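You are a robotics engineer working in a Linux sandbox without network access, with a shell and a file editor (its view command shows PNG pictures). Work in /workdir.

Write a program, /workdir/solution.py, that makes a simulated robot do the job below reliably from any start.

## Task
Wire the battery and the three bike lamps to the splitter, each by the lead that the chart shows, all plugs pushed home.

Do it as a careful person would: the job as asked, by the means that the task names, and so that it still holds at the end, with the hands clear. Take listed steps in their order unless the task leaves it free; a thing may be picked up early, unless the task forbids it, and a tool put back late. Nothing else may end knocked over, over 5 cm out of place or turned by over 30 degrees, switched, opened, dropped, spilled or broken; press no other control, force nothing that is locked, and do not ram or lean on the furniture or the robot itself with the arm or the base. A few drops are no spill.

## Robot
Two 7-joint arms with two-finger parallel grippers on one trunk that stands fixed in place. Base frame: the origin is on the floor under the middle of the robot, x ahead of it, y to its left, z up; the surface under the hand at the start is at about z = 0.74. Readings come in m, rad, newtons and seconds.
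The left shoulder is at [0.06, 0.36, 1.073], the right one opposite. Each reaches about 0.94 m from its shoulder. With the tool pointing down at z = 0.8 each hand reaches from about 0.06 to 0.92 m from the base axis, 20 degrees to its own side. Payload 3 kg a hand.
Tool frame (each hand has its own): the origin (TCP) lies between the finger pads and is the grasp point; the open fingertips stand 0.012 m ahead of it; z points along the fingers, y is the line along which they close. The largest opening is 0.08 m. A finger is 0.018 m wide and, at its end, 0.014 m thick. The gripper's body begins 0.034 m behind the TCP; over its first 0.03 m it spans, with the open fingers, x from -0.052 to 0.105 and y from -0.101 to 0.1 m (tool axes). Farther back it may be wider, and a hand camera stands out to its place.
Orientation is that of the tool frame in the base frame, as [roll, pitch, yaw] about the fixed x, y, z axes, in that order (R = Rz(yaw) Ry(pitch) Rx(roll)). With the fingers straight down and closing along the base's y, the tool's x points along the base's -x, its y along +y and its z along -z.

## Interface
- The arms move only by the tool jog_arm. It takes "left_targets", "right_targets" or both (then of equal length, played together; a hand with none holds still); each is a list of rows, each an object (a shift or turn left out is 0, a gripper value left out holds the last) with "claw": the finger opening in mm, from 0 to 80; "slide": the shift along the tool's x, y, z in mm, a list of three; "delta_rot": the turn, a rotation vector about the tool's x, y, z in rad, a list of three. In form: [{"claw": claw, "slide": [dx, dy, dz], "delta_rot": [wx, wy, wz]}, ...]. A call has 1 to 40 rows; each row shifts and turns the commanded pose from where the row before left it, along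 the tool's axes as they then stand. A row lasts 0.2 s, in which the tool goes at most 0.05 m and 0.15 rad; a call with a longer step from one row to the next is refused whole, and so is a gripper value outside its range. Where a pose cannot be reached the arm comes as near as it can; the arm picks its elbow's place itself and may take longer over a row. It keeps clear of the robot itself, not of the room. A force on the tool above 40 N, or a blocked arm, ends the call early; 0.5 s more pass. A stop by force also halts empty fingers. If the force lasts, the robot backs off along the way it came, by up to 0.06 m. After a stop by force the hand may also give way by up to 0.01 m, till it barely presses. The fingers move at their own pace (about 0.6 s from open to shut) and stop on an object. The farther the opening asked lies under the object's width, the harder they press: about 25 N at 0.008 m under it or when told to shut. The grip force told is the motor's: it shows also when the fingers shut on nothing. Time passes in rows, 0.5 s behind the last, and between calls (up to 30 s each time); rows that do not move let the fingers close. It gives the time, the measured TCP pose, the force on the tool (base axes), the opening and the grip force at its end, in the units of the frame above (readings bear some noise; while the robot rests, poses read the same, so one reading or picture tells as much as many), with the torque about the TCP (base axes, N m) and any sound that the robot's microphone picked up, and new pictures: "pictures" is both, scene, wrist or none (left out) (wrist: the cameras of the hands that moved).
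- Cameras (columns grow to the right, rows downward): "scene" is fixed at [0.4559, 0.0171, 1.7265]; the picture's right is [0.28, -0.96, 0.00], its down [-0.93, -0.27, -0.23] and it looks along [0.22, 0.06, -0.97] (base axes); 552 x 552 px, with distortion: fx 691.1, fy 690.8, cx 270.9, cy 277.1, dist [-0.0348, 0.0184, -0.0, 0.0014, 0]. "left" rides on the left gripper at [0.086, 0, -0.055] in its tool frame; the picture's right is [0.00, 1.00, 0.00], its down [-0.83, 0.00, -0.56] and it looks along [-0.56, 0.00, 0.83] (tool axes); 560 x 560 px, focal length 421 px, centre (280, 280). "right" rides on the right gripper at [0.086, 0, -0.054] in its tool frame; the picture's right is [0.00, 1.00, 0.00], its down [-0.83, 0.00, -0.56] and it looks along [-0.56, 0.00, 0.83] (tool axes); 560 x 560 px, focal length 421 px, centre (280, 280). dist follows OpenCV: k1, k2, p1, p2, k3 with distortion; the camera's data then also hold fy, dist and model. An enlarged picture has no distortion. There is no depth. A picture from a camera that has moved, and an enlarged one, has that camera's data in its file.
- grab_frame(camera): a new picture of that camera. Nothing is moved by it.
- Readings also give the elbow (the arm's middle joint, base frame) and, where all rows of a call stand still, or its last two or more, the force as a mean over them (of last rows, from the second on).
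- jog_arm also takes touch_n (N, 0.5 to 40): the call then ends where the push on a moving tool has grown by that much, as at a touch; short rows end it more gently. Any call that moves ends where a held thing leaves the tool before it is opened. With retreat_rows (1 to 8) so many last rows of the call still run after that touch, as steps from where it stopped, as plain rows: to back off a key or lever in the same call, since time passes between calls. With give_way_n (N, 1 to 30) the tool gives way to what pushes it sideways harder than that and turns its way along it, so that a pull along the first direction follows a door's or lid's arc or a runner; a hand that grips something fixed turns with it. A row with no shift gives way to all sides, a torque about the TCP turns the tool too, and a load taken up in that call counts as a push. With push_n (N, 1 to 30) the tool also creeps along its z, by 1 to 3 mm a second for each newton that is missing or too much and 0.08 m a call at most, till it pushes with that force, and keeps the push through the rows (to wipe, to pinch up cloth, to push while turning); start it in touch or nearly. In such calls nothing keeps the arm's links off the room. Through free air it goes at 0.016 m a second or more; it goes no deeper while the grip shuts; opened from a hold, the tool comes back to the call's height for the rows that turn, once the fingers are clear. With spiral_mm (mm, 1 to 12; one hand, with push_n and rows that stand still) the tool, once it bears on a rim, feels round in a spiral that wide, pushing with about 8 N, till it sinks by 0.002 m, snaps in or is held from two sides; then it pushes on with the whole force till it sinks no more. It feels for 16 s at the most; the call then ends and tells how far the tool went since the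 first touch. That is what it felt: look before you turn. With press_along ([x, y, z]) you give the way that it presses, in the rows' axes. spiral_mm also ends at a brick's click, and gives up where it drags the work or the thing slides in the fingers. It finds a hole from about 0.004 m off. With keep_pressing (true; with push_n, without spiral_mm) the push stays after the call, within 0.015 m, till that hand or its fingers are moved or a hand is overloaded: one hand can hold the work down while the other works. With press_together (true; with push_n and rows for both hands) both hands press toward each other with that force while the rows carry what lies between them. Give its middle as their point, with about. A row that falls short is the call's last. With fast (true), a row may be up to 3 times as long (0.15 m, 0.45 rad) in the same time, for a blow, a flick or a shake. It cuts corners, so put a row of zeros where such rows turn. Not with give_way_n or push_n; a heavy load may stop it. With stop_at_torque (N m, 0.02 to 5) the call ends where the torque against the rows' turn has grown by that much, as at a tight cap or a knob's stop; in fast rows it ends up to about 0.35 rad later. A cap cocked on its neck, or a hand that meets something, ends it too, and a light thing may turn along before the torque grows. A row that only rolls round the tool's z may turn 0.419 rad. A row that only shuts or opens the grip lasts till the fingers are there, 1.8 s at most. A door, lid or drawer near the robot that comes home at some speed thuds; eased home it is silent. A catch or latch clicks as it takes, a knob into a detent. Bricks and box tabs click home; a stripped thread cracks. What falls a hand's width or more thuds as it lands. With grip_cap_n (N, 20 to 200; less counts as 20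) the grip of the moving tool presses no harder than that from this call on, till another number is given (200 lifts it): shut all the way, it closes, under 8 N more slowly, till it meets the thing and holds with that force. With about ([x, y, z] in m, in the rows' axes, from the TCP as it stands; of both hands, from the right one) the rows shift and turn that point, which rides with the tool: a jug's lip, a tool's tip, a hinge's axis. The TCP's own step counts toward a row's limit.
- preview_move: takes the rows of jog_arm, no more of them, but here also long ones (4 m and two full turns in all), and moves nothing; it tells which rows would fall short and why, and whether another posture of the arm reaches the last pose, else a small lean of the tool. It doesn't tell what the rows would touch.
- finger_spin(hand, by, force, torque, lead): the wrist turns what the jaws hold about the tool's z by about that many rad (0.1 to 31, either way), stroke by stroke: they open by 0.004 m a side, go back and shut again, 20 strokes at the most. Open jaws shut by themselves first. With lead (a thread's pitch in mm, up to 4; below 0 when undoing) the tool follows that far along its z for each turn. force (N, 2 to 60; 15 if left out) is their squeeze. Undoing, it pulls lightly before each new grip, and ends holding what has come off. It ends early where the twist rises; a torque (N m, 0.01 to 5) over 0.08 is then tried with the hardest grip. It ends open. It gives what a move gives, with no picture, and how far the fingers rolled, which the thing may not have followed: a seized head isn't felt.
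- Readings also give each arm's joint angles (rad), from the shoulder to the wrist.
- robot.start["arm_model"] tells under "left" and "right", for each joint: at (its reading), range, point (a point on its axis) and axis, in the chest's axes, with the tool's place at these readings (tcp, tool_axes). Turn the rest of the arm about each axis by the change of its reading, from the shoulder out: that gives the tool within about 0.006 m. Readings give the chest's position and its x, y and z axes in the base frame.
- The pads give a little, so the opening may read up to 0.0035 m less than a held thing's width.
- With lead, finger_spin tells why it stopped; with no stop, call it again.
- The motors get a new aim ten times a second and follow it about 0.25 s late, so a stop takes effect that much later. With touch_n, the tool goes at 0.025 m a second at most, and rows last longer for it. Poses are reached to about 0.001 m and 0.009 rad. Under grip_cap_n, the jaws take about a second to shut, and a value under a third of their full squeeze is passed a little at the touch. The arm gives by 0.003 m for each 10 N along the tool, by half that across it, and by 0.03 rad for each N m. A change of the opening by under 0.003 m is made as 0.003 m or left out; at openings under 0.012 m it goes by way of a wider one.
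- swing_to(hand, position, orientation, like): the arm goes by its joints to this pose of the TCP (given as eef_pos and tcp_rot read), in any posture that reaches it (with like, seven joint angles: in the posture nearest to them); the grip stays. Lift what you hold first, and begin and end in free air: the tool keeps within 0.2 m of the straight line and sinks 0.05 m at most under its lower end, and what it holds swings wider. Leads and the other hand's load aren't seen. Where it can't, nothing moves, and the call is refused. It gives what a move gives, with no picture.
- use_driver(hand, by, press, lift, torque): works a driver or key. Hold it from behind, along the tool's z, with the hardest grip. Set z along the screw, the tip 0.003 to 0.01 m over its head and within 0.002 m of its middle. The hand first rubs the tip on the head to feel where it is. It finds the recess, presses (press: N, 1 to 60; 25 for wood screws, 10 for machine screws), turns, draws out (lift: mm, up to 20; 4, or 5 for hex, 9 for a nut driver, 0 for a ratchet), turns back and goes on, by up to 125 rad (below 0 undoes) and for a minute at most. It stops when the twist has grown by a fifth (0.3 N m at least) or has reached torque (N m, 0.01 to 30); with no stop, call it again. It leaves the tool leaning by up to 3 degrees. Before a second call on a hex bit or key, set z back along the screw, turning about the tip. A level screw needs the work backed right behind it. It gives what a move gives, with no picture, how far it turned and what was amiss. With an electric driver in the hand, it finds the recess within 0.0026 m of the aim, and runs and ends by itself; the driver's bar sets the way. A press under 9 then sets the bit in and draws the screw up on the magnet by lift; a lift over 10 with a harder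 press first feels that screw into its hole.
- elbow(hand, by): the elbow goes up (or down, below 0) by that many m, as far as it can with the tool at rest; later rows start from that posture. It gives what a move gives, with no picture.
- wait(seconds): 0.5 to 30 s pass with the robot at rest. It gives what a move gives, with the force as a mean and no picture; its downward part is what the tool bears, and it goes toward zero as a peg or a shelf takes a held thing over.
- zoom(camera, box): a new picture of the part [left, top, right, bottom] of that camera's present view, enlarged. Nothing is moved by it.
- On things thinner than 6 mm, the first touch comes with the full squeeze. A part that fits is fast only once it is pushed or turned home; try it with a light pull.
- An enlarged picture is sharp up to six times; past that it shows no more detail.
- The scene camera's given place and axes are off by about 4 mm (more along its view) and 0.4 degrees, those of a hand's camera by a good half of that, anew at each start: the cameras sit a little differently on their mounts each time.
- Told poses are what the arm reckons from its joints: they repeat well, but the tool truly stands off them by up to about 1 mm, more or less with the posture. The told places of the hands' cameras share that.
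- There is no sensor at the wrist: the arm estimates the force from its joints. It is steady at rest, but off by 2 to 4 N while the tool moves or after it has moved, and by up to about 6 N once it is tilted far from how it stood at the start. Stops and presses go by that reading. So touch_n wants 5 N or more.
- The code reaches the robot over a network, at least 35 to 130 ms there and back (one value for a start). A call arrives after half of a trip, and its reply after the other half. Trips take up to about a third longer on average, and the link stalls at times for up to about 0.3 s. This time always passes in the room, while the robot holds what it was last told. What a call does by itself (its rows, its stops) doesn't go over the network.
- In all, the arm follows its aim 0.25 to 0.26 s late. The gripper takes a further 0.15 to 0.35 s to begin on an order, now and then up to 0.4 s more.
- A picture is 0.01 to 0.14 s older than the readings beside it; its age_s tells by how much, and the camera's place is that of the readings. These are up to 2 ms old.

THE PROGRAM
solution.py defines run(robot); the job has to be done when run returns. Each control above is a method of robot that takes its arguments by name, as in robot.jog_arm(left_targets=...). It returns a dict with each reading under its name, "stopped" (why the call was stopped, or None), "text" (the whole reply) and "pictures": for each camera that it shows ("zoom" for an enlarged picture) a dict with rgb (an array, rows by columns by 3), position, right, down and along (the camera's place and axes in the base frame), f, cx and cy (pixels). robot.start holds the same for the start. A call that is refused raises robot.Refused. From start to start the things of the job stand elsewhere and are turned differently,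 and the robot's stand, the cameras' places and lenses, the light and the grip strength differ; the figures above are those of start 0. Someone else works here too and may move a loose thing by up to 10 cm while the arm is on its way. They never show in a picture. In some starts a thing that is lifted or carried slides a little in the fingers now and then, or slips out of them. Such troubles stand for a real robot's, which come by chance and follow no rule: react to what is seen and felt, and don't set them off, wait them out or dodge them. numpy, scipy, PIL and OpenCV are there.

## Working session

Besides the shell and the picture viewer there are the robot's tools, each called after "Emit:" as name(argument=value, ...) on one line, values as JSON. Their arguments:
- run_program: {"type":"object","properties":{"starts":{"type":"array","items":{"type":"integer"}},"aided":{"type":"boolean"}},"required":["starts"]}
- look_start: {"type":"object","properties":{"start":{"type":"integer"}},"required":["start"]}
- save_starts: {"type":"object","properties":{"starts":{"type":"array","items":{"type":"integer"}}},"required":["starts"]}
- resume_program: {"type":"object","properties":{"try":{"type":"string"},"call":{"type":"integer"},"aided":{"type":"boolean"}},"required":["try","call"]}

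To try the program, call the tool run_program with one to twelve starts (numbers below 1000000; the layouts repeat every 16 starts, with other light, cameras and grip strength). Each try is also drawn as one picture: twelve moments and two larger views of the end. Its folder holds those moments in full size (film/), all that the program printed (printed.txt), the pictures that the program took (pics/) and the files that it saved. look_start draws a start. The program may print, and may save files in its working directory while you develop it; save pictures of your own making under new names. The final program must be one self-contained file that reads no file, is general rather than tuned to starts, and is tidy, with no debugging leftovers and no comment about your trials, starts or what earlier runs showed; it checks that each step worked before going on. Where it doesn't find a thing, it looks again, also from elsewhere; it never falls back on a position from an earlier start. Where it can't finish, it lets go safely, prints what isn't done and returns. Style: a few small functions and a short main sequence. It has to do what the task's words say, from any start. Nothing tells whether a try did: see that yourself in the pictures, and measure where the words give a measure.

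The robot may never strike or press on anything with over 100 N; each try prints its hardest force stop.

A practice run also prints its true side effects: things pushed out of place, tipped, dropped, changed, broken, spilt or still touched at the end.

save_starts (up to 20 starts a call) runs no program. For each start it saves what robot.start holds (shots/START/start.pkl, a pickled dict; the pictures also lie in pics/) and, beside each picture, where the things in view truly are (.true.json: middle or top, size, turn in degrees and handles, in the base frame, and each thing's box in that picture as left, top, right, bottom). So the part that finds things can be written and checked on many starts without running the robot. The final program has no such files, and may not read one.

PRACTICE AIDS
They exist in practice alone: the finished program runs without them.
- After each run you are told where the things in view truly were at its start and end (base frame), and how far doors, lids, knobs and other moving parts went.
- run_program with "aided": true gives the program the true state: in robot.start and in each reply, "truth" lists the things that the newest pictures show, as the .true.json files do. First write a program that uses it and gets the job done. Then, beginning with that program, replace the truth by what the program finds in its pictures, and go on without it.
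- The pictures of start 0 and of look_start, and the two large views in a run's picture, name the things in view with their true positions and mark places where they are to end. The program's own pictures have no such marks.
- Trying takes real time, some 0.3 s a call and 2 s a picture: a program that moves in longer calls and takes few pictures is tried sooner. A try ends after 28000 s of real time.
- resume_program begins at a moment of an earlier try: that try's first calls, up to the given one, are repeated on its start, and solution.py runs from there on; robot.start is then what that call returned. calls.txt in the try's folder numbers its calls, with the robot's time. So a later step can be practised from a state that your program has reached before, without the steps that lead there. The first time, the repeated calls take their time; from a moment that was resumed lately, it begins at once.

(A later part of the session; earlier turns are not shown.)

View /tmp/wr0.png

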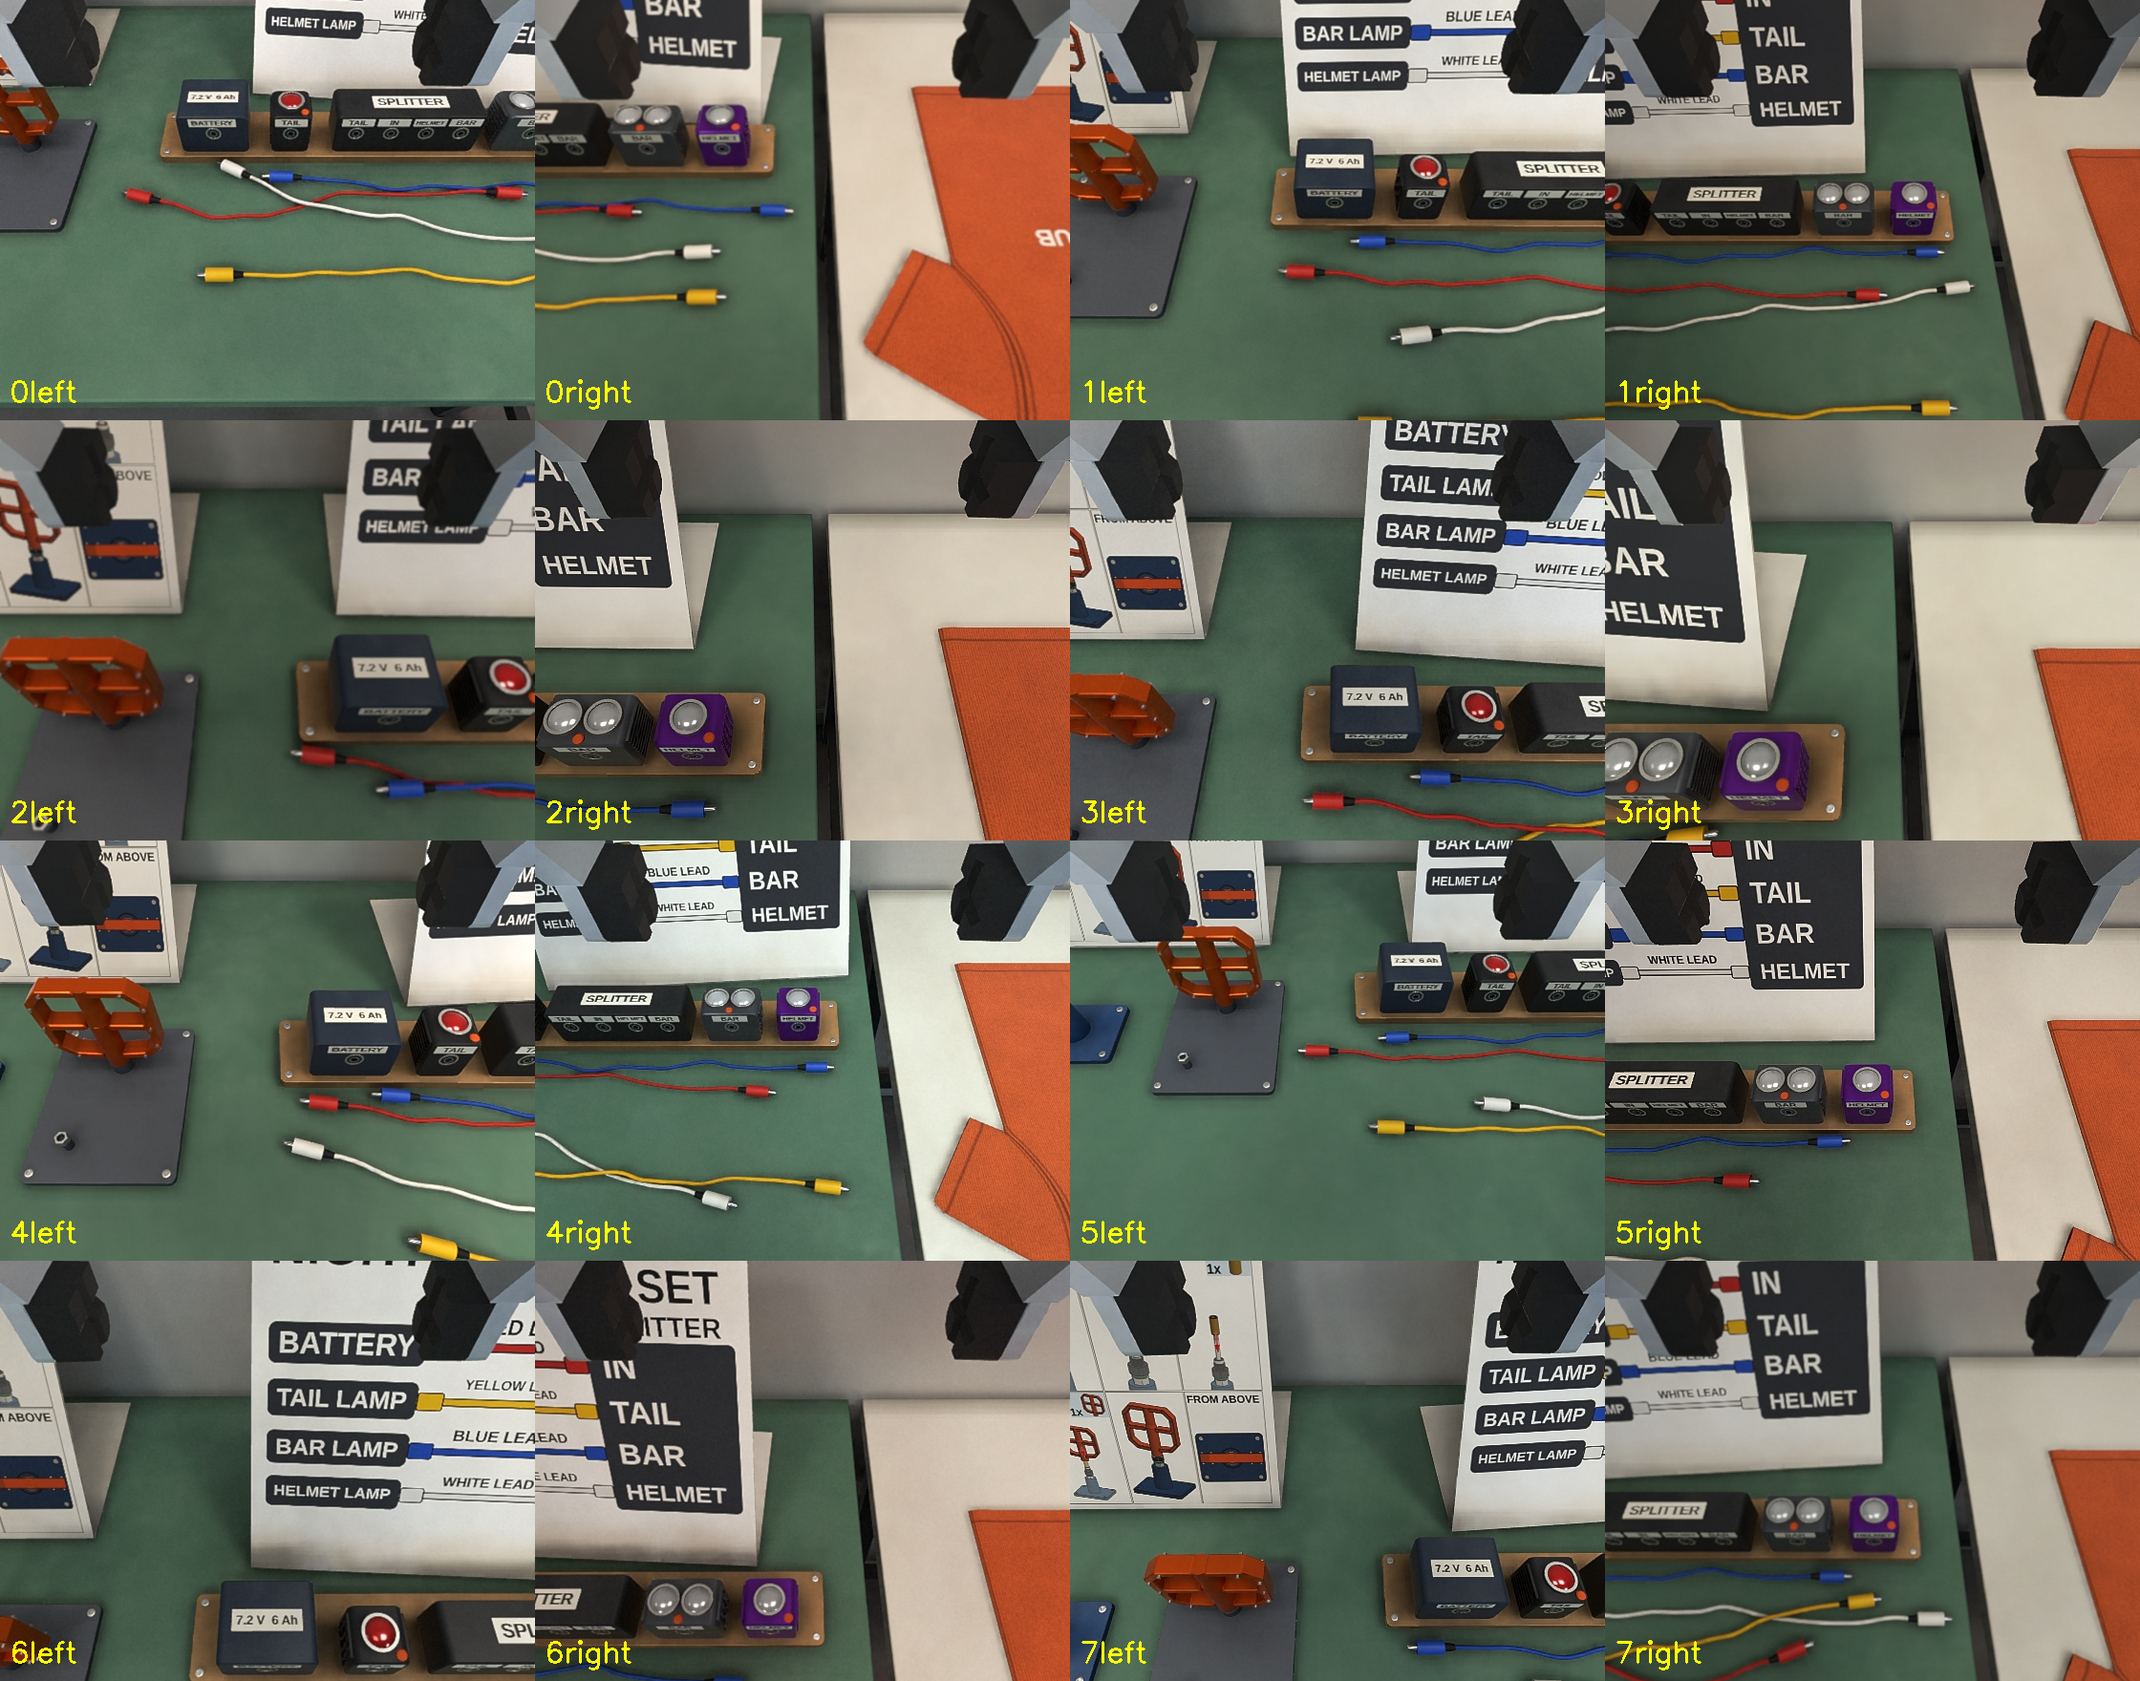

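```bash
mkdir -p /workdir/dev; cd /workdir; cat > dev/geo.py <<'E'
import numpy as np, cv2, json, pickle
def ray(p,u,v):
    x=(u-p['cx'])/p['f']; y=(v-p['cy'])/p.get('fy',p['f'])
    if 'dist' in p:
        x,y=cv2.undistortPoints(np.array([[[x,y]]],float),np.eye(3),np.array(p['dist'],float))[0,0]
    d=np.array(p['along'])+x*np.array(p['right'])+y*np.array(p['down'])
    return np.array(p['position']),d/np.linalg.norm(d)
def onz(p,u,v,z):
    o,d=ray(p,u,v); return o+d*(z-o[2])/d[2]
def onx(p,u,v,x):
    o,d=ray(p,u,v); return o+d*(x-o[0])/d[0]
def tri(obs):
    A=np.zeros((3,3));b=np.zeros(3);rs=[]
    for p,u,v in obs:
        o,d=ray(p,u,v);M=np.eye(3)-np.outer(d,d);A+=M;b+=M@o;rs.append((o,M))
    X=np.linalg.solve(A,b)
    return X,[round(float(np.linalg.norm(M@(X-o))),4) for o,M in rs]
def proj(p,X):
    d=np.asarray(X,float)-np.array(p['position']);z=d@np.array(p['along'])
    return np.stack([p['cx']+p['f']*(d@np.array(p['right']))/z,p['cy']+p['f']*(d@np.array(p['down']))/z],-1)
def load(path):
    p=json.load(open(path[:-4]+'.json'));p={k:(np.array(v) if isinstance(v,list) else v) for k,v in p.items()}
    p['rgb']=cv2.imread(path)[:,:,::-1].copy();return p
E
python3 -c "
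import sys;sys.path.insert(0,'dev')
from geo import *
s=pickle.load(open('shots/0/start.pkl','rb'))['pictures']
print('batt socket',tri([(s['left'],337,358),(s['scene'],146,178)]))
print('board corner',onz(s['left'],390,335,0.75),onz(s['scene'],111,182,0.75),onz(s['right'],311,320,0.75))
print('helmet lens',tri([(s['right'],367,378),(s['scene'],442,238)]))
print('helmet socket',tri([(s['right'],361,342),(s['scene'],435,262)]))
print('tail lens',tri([(s['left'],254,393),(s['scene'],206,173)]))
"
cat > solution.py <<'E'
import numpy as np, pickle, time
from scipy.spatial.transform import Rotation as Ro
DOWN=np.diag([-1.,1.,-1.])
def run(robot):
    st={'r':robot.start}; log=[]
    def pose(h):
        r=st['r']; return np.array(r[h+'_eef_pos']),Ro.from_euler('xyz',r[h+'_tcp_rot']).as_matrix()
    def go(h,p,R,claw=None,**kw):
        p0,R0=pose(h); w=Ro.from_matrix(R0.T@R).as_rotvec(); d=np.array(p)-p0
        n=int(max(1,np.ceil(np.linalg.norm(d)/0.04),np.ceil(np.linalg.norm(w)/0.14)))
        rows=[]
        for i in range(n):
            Ri=R0@Ro.from_rotvec(w*i/n).as_matrix()
            row={'slide':list(map(float,Ri.T@d/n*1000)),'delta_rot':list(map(float,w/n))}
            if claw is not None: row['claw']=claw
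            rows.append(row)
        t=time.time()
        r=robot.jog_arm(**{h+'_targets':rows},**kw); st['r']=r; log.append(r)
        p1,R1=pose(h)
        print(h,p,'err',np.round((p1-p)*1000,1),np.round(Ro.from_matrix(R.T@R1).as_rotvec(),3),r['stopped'],r['t'],round(time.time()-t,1),r[h+'_force'],r[h+'_joint angles'])
        return r
    def ori(yaw=0,tilt=0):
        return Ro.from_euler('z',yaw,degrees=True).as_matrix()@Ro.from_euler('y',-tilt,degrees=True).as_matrix()@DOWN
    r=go('left',[0.60,0.25,0.90],ori(0,15),pictures='wrist'); print(r['text'])
    go('left',[0.70,0.28,0.82],ori(0,15),pictures='wrist')
    go('left',[0.73,0.28,0.785],ori(0,10),pictures='wrist')
    r=robot.zoom(camera='left',box=[180,280,380,480]); log.append(r); print(r['text'])
    go('left',[0.73,0.20,0.785],ori(0,10),pictures='wrist')
    go('left',[0.73,0.12,0.785],ori(0,10),pictures='wrist')
    go('left',[0.73,0.04,0.785],ori(0,10),pictures='wrist')
    go('left',[0.73,-0.04,0.785],ori(0,10),pictures='wrist')
    go('left',[0.73,-0.12,0.785],ori(0,10),pictures='wrist')
    go('left',[0.73,-0.12,0.86],ori(0,0),pictures='wrist')
    go('left',[0.73,0.06,0.86],ori(0,0),pictures='wrist')
    go('left',[0.73,0.25,0.86],ori(0,0),pictures='wrist')
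    go('left',[0.611,0.279,0.82],ori(90,0),pictures='both')
    go('left',[0.611,0.279,0.78],ori(90,0),claw=30,pictures='wrist')
    r=go('left',[0.611,0.279,0.745],ori(90,0),claw=30,touch_n=6,pictures='wrist'); print(r['text'])
    p,_=pose('left')
    go('left',p+[0,0,0.002],ori(90,0),claw=30)
    r=robot.jog_arm(left_targets=[{'claw':0}],pictures='wrist'); st['r']=r; log.append(r); print(r['text'])
    go('left',[0.611,0.279,0.80],ori(90,0),pictures='both')
    go('left',[0.70,0.2,0.80],ori(0,0),pictures='both')
    go('left',[0.735,0.2,0.775],ori(0,0),pictures='both')
    pickle.dump(log,open('log.pkl','wb'))
E
```

```text
batt socket (array([0.76697139, 0.29801738, 0.77463313]), [0.0004, 0.0004])
board corner [0.75644564 0.35883689 0.75      ] [0.75430707 0.35368114 0.75      ] [ 0.75131302 -0.18099174  0.75      ]
helmet lens (array([ 0.78308219, -0.13135309,  0.80578274]), [0.0047, 0.0047])
helmet socket (array([ 0.75522125, -0.13511424,  0.78244903]), [0.0029, 0.0029])
tail lens (array([0.78862702, 0.20981186, 0.80333758]), [0.0008, 0.0008])
```

```bash
cd /workdir; sed -i 's/\[0.735,0.2,0.775\]/[0.728,0.21,0.778]/' solution.py
```

```text
(no output)
```

Emit:
run_program(starts=[0], aided=true)

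```text
start 0: the program ran to its end; ended at 33 s after 20 calls; force stops 0; side effects: ls yellow lead a is still touched; picture: runs/002_start0/film.png
truly, at the start (base frame, m): blue lead middle [0.719, 0.017, 0.743]; blue plug middle [0.73, 0.218, 0.746], turned -3.0 degrees; blue plug middle [0.708, -0.185, 0.746], turned 177.0 degrees; red lead middle [0.698, 0.174, 0.743]; red plug middle [0.704, 0.37, 0.746], turned -16.0 degrees; red plug middle [0.707, -0.026, 0.746], turned 175.0 degrees; white lead middle [0.677, 0.084, 0.744]; white plug middle [0.742, 0.272, 0.746], turned -31.0 degrees; white plug middle [0.659, -0.114, 0.746], turned -178.0 degrees; yellow lead middle [0.612, 0.077, 0.743]; yellow plug middle [0.611, 0.279, 0.746], turned 0.0 degrees; yellow plug middle [0.612, -0.124, 0.746], turned -180.0 degrees; pedal platform middle [0.777, 0.51, 0.81], turned -90.0 degrees
truly, at the end (base frame, m): blue lead middle [0.719, 0.017, 0.743]; blue plug middle [0.73, 0.218, 0.746], turned -3.0 degrees; blue plug middle [0.708, -0.185, 0.746], turned 177.0 degrees; red lead middle [0.698, 0.174, 0.743]; red plug middle [0.707, -0.026, 0.746], turned 175.0 degrees; white lead middle [0.677, 0.084, 0.744]; white plug middle [0.742, 0.272, 0.746], turned -31.0 degrees; white plug middle [0.659, -0.114, 0.746], turned -178.0 degrees; yellow lead middle [0.627, 0.07, 0.749]; yellow plug middle [0.727, 0.209, 0.77], turned -90.0 degrees; yellow plug middle [0.611, -0.126, 0.747], turned -178.0 degrees; wiring chart middle [0.948, 0.034, 0.873], turned -96.0 degrees; pedal platform middle [0.777, 0.51, 0.81], turned -90.0 degrees
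ow lies on the row's line, as far along as the tool got 25.8 1.3 [-1.5, 0.1, 1.5] [0.332, 0.621, -0.161, 2.138, 0.234, 0.4, 1.552]
t: 25.8
left_eef_pos: [0.6119, 0.279, 0.7523]
left_tcp_rot: [3.14, 0.003, -1.574]
left_force: [-1.5, 0.1, 1.5]
left_ft_torque: [0.13, -0.21, 0.13]
left_finger_gap: 0.0298
left_grasp_force: 0.1
left_joint angles: [0.332, 0.621, -0.161, 2.138, 0.234, 0.4, 1.552]
left_elbow: [0.3009, 0.2911, 1.282]
right_eef_pos: [0.552, -0.2145, 1.0402]
right_tcp_rot: [3.141, -0.002, -3.14]
right_force: [0.4, 0.1, 0.8]
right_ft_torque: [0.23, 0.19, -0.09]
right_finger_gap: 0.08
right_grasp_force: 0.0
right_joint angles: [0.199, -0.068, 0.087, 2.232, 0.007, 0.979, 0.281]
right_elbow: [0.118, -0.341, 1.3939]
left joints allow a turn about the tool's z of: [6.109, -1.047]
chest position: [0.0001, 0.0001, 1.073]
chest axes: [[1.0, 0.0, 0.0], [0.0, 1.0, 0.0], [0.0, 0.0, 1.0]]
stopped in row 1 (left hand): the force on the tool changed by as much as was asked; the commanded pose now lies on the row's line, as far along as the tool got
left [0.6119 0.279  0.7543] err [-0.2  0.3 -0.2] [-0.001  0.002 -0.002] None 26.6 0.4 [-1.0, -0.4, 0.3] [0.326, 0.616, -0.157, 2.142, 0.241, 0.4, 1.548]
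t: 27.8
left_eef_pos: [0.6117, 0.2794, 0.7541]
left_tcp_rot: [3.141, -0.002, -1.569]
left_force: [-1.0, -0.3, 0.6]
left_mean force: [-0.97, -0.42, 0.54]
left_ft_torque: [0.06, -0.1, 0.1]
left_finger_gap: 0.0118
left_grasp_force: 24.6
left_joint angles: [0.326, 0.616, -0.157, 2.142, 0.241, 0.398, 1.548]
left_elbow: [0.3, 0.2921, 1.2839]
right_eef_pos: [0.552, -0.2145, 1.0402]
right_tcp_rot: [3.141, -0.002, -3.14]
right_force: [0.4, 0.2, 0.8]
right_mean force: [0.31, 0.13, 0.84]
right_ft_torque: [0.2, 0.18, -0.09]
right_finger_gap: 0.08
right_grasp_force: 0.0
right_joint angles: [0.199, -0.068, 0.087, 2.232, 0.007, 0.979, 0.281]
right_elbow: [0.118, -0.341, 1.3939]
left joints allow a turn about the tool's z of: [6.109, -1.047]
chest position: [0.0001, 0.0001, 1.073]
chest axes: [[1.0, 0.0, 0.0], [0.0, 1.0, 0.0], [0.0, 0.0, 1.0]]
left [0.611, 0.279, 0.8] err [-0.5  0.1 -0.7] [-0.002  0.002 -0.002] None 28.8 2.0 [0.8, -1.0, -1.0] [0.358, 0.503, -0.197, 2.18, 0.209, 0.476, 1.573]
left [0.7, 0.2, 0.8] err [ 0.2 -0.4  1.4] [ 0.002 -0.005 -0.004] None 31.9 4.7 [-1.2, -1.9, 0.6] [0.145, 0.716, 0.108, 1.763, -0.113, 0.665, 0.319]
left [0.728, 0.21, 0.778] err [-0.3 -0.4  0.1] [-0.004 -0.003  0.006] None 32.7 1.9 [-0.4, -1.4, -0.5] [0.134, 0.826, 0.098, 1.627, -0.12, 0.695, 0.288]
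```

```bash
cd /workdir; ls runs/002_start0 runs/002_start0/pics runs/002_start0/film; grep '^left \[' runs/002_start0/printed.txt | cut -c1-200; cat runs/002_start0/calls.txt | cut -c1-200 | head -8
cat > dev/mont.py <<'E'
import sys,cv2,numpy as np,os
def mont(files,out,cols=3,size=560,flip=True,crop=None):
    ims=[]
    for f in files:
        im=cv2.imread(f) if isinstance(f,str) else f
        if isinstance(f,str) and flip and 'scene' not in f and 'film' not in f: im=im[::-1,::-1]
        if crop: im=im[crop[1]:crop[3],crop[0]:crop[2]]
        im=cv2.resize(im,(size,int(size*im.shape[0]/im.shape[1])),interpolation=cv2.INTER_AREA if size<im.shape[1] else cv2.INTER_CUBIC)
        if isinstance(f,str): cv2.putText(im,os.path.basename(f)[:-4],(5,im.shape[0]-8),0,0.6,(0,255,255),2)
        ims.append(im)
    H=max(i.shape[0] for i in ims)
    ims=[np.vstack([i,np.zeros((H-i.shape[0],size,3),np.uint8)]) for i in ims]
    while len(ims)%cols: ims.append(np.zeros_like(ims[0]))
    cv2.imwrite(out,np.vstack([np.hstack(ims[i:i+cols]) for i in range(0,len(ims),cols)]))
if __name__=='__main__':
    mont(sys.argv[4:],sys.argv[1],int(sys.argv[2]),int(sys.argv[3]))
E
```

```text
runs/002_start0:
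calls.txt
film
film.png
log.pkl
pics
printed.txt
solution.py

runs/002_start0/film:
00_0s.png
01_6s.png
02_13s.png
03_13s.png
04_18s.png
05_22s.png
06_27s.png
07_29s.png
08_32s.png
09_32s.png
10_33s.png
11_33s.png

runs/002_start0/pics:
000_left.json
000_left.png
000_right.json
000_right.png
000_scene.json
000_scene.png
001_left.json
001_left.png
002_left.json
002_left.png
003_left.json
003_left.png
004_zoom.json
004_zoom.png
005_left.json
005_left.png
007_left.json
007_left.png
008_left.json
008_left.png
009_left.json
009_left.png
010_left.json
010_left.png
012_left.json
012_left.png
013_left.json
013_left.png
014_left.json
014_left.png
016_left.json
016_left.png
016_scene.json
016_scene.png
017_left.json
017_left.png
018_left.json
018_left.png
021_left.json
021_left.png
022_left.json
022_left.png
022_scene.json
022_scene.png
023_left.json
023_left.png
023_scene.json
023_scene.png
024_left.json
024_left.png
024_scene.json
024_scene.png
left [0.6, 0.25, 0.9] err [ 0.  -0.3 -0.1] [-0.004  0.002 -0.003] None 1.7 1.7 [-0.6, -0.2, 1.3] [0.136, 0.208, 0.054, 2.389, -0.216, 0.295, 0.389]
left [0.7, 0.28, 0.82] err [-0.4  0.   0.6] [ 0.003 -0.    -0.003] None 3.1 1.2 [-1.1, 1.0, 0.3] [0.061, 0.59, 0.051, 2.03, -0.197, 0.267, 0.286]
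left [0.73, 0.28, 0.785] err [ 0.4 -0.8 -0.6] [ 0.002 -0.002  0.006] None 4.2 0.9 [0.2, -2.2, 1.4] [0.04, 0.745, 0.079, 1.822, -0.173, 0.407, 0.239]
left [0.73, 0.2, 0.785] err [-0.2  0.5 -0.4] [-0.002 -0.001 -0.004] None 6.2 1.3 [1.2, -0.8, -0.2] [0.183, 0.773, 0.052, 1.758, -0.18, 0.445, 0.377]
left [0.73, 0.12, 0.785] err [-0.1  0.9  0.4] [0.001 0.002 0.006] None 8.2 1.4 [0.9, -0.8, -0.4] [0.305, 0.829, 0.045, 1.644, -0.183, 0.511, 0.48]
left [0.73, 0.04, 0.785] err [ 0.5 -0.5 -0.5] [-0.001  0.004 -0.002] None 9.5 1.0 [-2.2, -1.0, 0.3] [0.422, 0.92, 0.037, 1.466, -0.18, 0.607, 0.586]
left [0.73, -0.04, 0.785] err [-0.1 -0.1  0.1] [ 0.    -0.001 -0.002] None 10.7 1.0 [-1.4, -0.8, 1.4] [0.529, 1.047, 0.031, 1.22, -0.178, 0.731, 0.67]
left [0.73, -0.12, 0.785] err [0.5 0.2 0.9] [ 0.001 -0.003 -0.002] None 12.5 1.4 [-0.8, 0.7, 0.2] [0.627, 1.323, 0.033, 0.7, -0.164, 0.983, 0.716]
left [0.73, -0.12, 0.86] err [  0.2   0.1 -58.8] [ 0.001 -0.143 -0.003] None 14.1 1.4 [-2.5, 0.0, 0.1] [0.62, 1.337, 0.047, 0.625, -0.145, 1.068, 0.695]
left [0.73, 0.06, 0.86] err [ 0.9 -1.2  0.3] [-0.004  0.005  0.006] None 16.6 1.5 [-1.2, 0.1, 0.6] [0.356, 0.833, 0.089, 1.365, -0.082, 0.955, 0.459]
left [0.73, 0.25, 0.86] err [ 0.   0.7 -0.5] [-0.    -0.     0.001] None 18.4 1.2 [-0.1, 0.4, -0.4] [0.112, 0.654, 0.058, 1.686, -0.049, 0.805, 0.19]
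left [0.611, 0.279, 0.82] err [-0.1 -1.1 -0.3] [ 0.003 -0.002 -0.004] None 21.6 2.3 [-0.1, -0.2, -0.4] [0.37, 0.457, -0.209, 2.187, 0.183, 0.513, 1.597]
left [0.611, 0.279, 0.78] err [-0.9  0.6 -0.1] [-0.     0.005  0.003] None 23.7 1.2 [-1.6, -0.6, -1.8] [0.337, 0.548, -0.173, 2.168, 0.222, 0.44, 1.555]
left [0.611, 0.279, 0.745] err [0.9 0.  7.3] [-0.002 -0.003  0.003] stopped in row 1 (left hand): the force on the tool changed by as much as was asked; the commanded pose now lies on the row's line, 
left [0.6119 0.279  0.7543] err [-0.2  0.3 -0.2] [-0.001  0.002 -0.002] None 26.6 0.4 [-1.0, -0.4, 0.3] [0.326, 0.616, -0.157, 2.142, 0.241, 0.4, 1.548]
left [0.611, 0.279, 0.8] err [-0.5  0.1 -0.7] [-0.002  0.002 -0.002] None 28.8 2.0 [0.8, -1.0, -1.0] [0.358, 0.503, -0.197, 2.18, 0.209, 0.476, 1.573]
left [0.7, 0.2, 0.8] err [ 0.2 -0.4  1.4] [ 0.002 -0.005 -0.004] None 31.9 4.7 [-1.2, -1.9, 0.6] [0.145, 0.716, 0.108, 1.763, -0.113, 0.665, 0.319]
left [0.728, 0.21, 0.778] err [-0.3 -0.4  0.1] [-0.004 -0.003  0.006] None 32.7 1.9 [-0.4, -1.4, -0.5] [0.134, 0.826, 0.098, 1.627, -0.12, 0.695, 0.288]
1 1.7 s jog_arm
2 3.1 s jog_arm
3 4.2 s jog_arm
4 4.3 s zoom
5 6.2 s jog_arm
6 8.2 s jog_arm
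7 9.5 s jog_arm
8 10.7 s jog_arm
```

View /workdir/runs/002_start0/film.png

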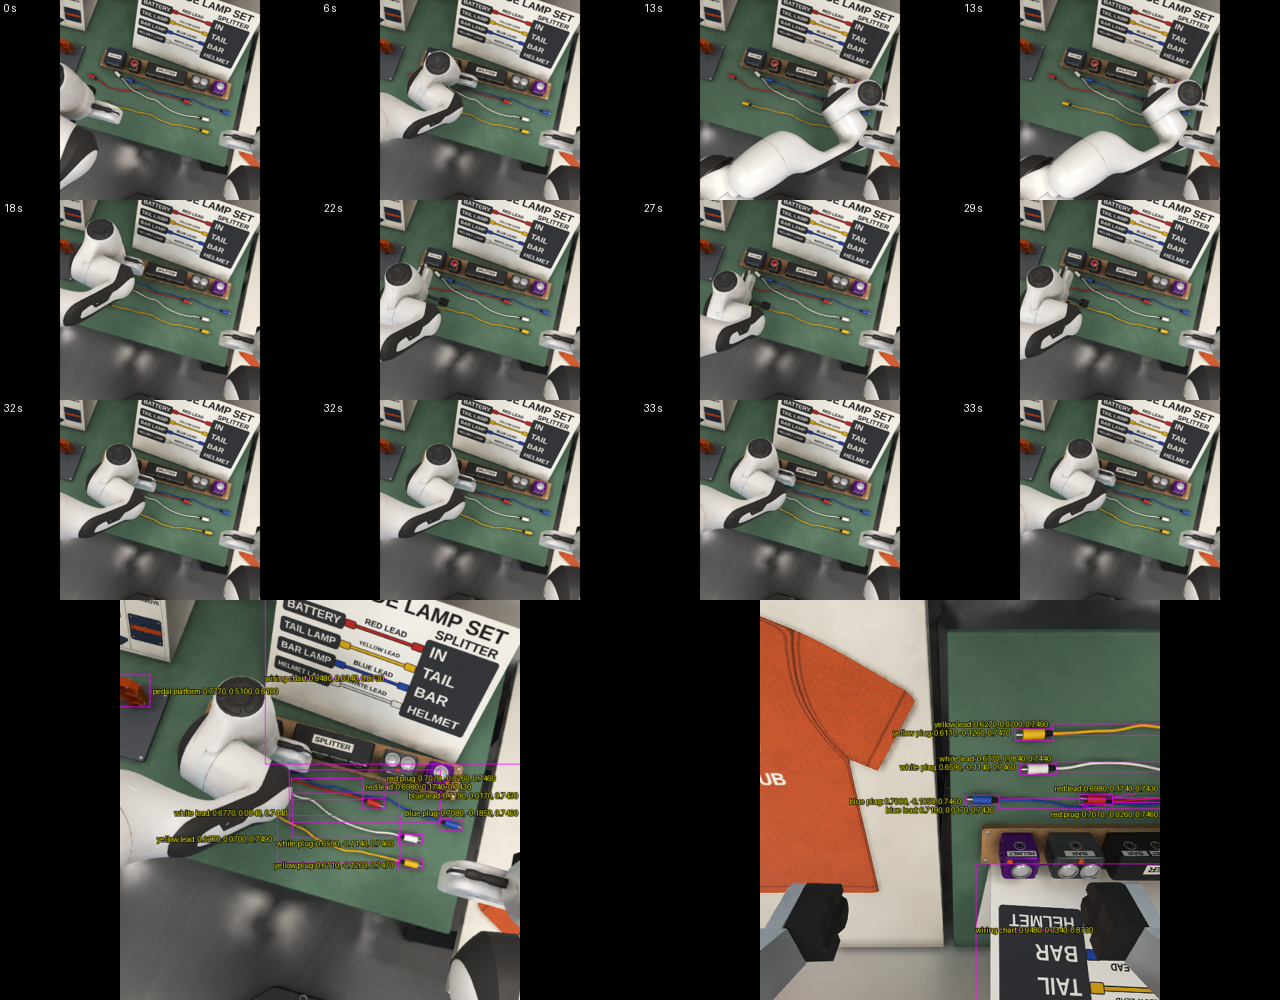

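```bash
cd /workdir/runs/002_start0/pics; python3 ../../../dev/mont.py /tmp/m.png 3 560 003_left.png 004_zoom.png 007_left.png 010_left.png 013_left.png 016_left.png 021_left.png 022_left.png 024_left.png; cat 004_zoom.json; cat 003_left.json
```

```text
{"position": [0.6365, 0.2793, 0.8228], "right": [0.0052, 1.0, 0.0002], "down": [0.7172, -0.0039, 0.6969], "along": [0.6969, -0.0036, -0.7172], "f": 1178.1, "cx": 280.0, "cy": 0.0, "age_s": 0.032}{"position": [0.6366, 0.2792, 0.823], "right": [0.0056, 1.0, -0.0001], "down": [0.7169, -0.004, 0.6972], "along": [0.6972, -0.004, -0.7169], "f": 420.7, "cx": 280.0, "cy": 280.0, "age_s": 0.042}
```

View /tmp/m.png

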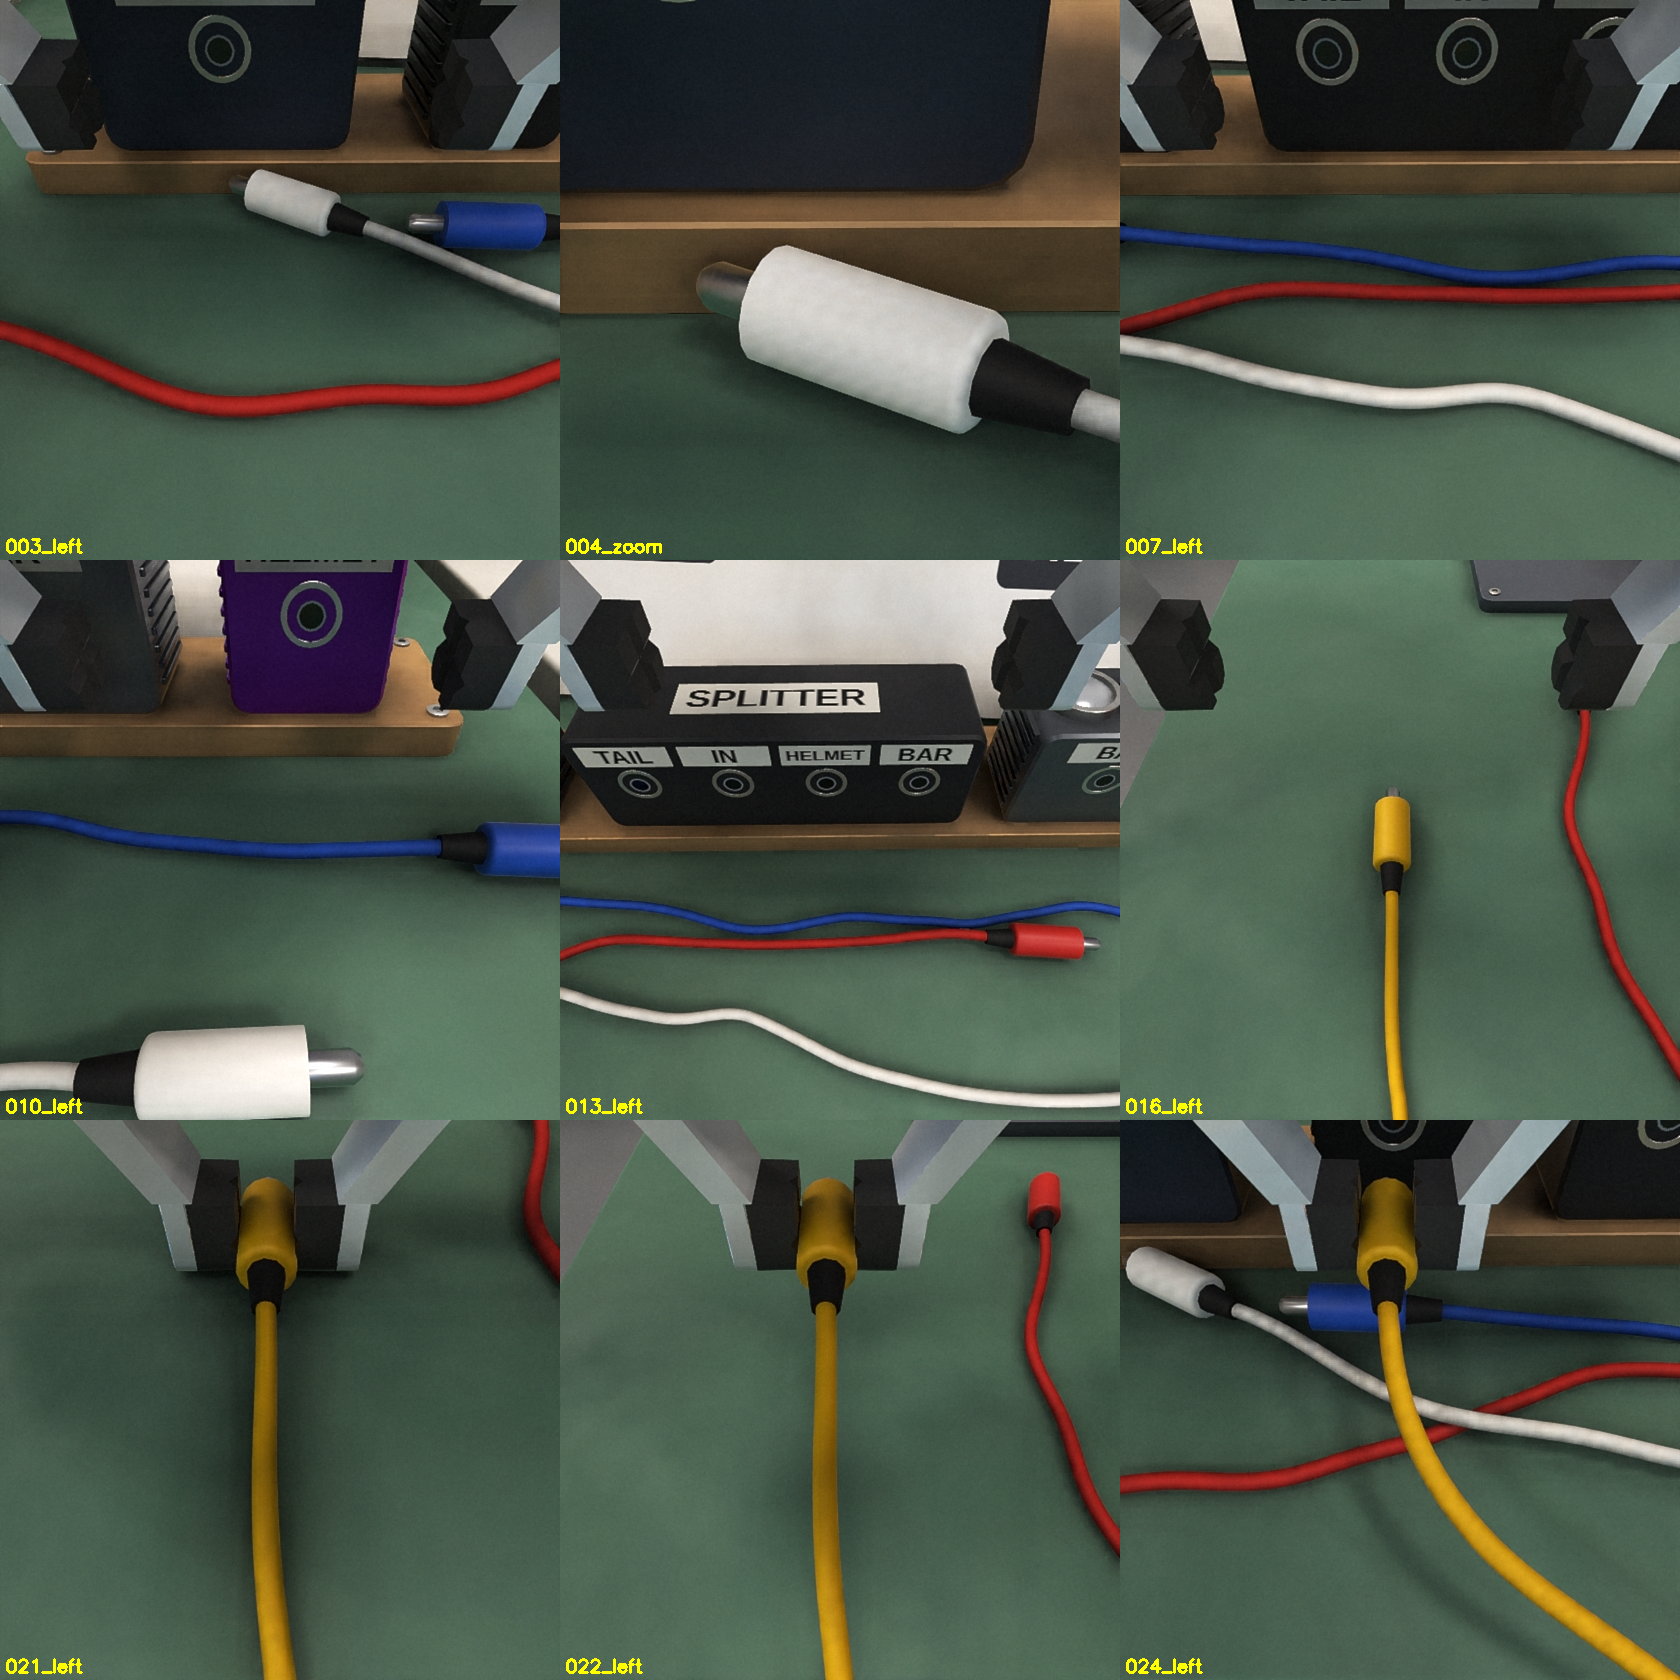

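```bash
cd /workdir; cat > dev/rect.py <<'E'
import sys;sys.path.insert(0,'/workdir/dev')
from geo import *
def rectify(p,o,ex,ey,w,h,res):
    i,j=np.meshgrid(np.arange(w),np.arange(h))
    X=np.array(o)+i[...,None]*res*np.array(ex)+j[...,None]*res*np.array(ey)
    uv=proj(p,X).astype(np.float32)
    return cv2.remap(p['rgb'],uv[...,0],uv[...,1],cv2.INTER_CUBIC)
E
python3 -c "
import sys;sys.path.insert(0,'dev')
from rect import *
P={i:load(f'runs/002_start0/pics/{i:03d}_left.png') for i in [1,2,3,5,7,8,9,10,12,13,14]}
f=lambda i,u,v:(P[i],559-u,559-v)
print('TAIL',tri([f(7,207,51),f(13,80,223)]))
print('IN',tri([f(7,347,51),f(13,172,223)]))
print('H',onx(*f(13,266,222),0.7655),onx(*f(13,360,221),0.7655),onx(*f(3,219,49),0.7655),onx(*f(10,311,54),0.7655))
rows=[]
for i in [1,14,13,12]:
    im=rectify(P[i],[0.7655,0.38,0.82],[0,-1,0],[0,0,-1],1740,270,1/3000)
    for y in range(0,58):
        cv2.line(im,(y*30,0),(y*30,8 if y%5!=3 else 16),(255,255,0))
        if y%5==3: cv2.putText(im,f'{0.38-y*0.01:.2f}',(y*30-18,30),0,0.45,(255,255,0))
    for z in range(0,9):
        cv2.line(im,(0,z*30),(1740,z*30),(0,255,255)) if z in (2,7) else None
        cv2.putText(im,f'{0.82-z*0.01:.2f}',(0,z*30+4),0,0.4,(255,255,0))
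    rows.append(im)
cv2.imwrite('/tmp/m.png',np.vstack(rows)[:,:,::-1])
"
```

```text
TAIL (array([0.76085535, 0.14012234, 0.78511425]), [0.0001, 0.0001])
IN (array([0.76016049, 0.10209502, 0.78534828]), [0.0001, 0.0001])
H [0.7655     0.06404301 0.77962308] [0.7655     0.02397205 0.77982971] [0.7655     0.29533508 0.78329289] [ 0.7655     -0.12915847  0.78366872]
```

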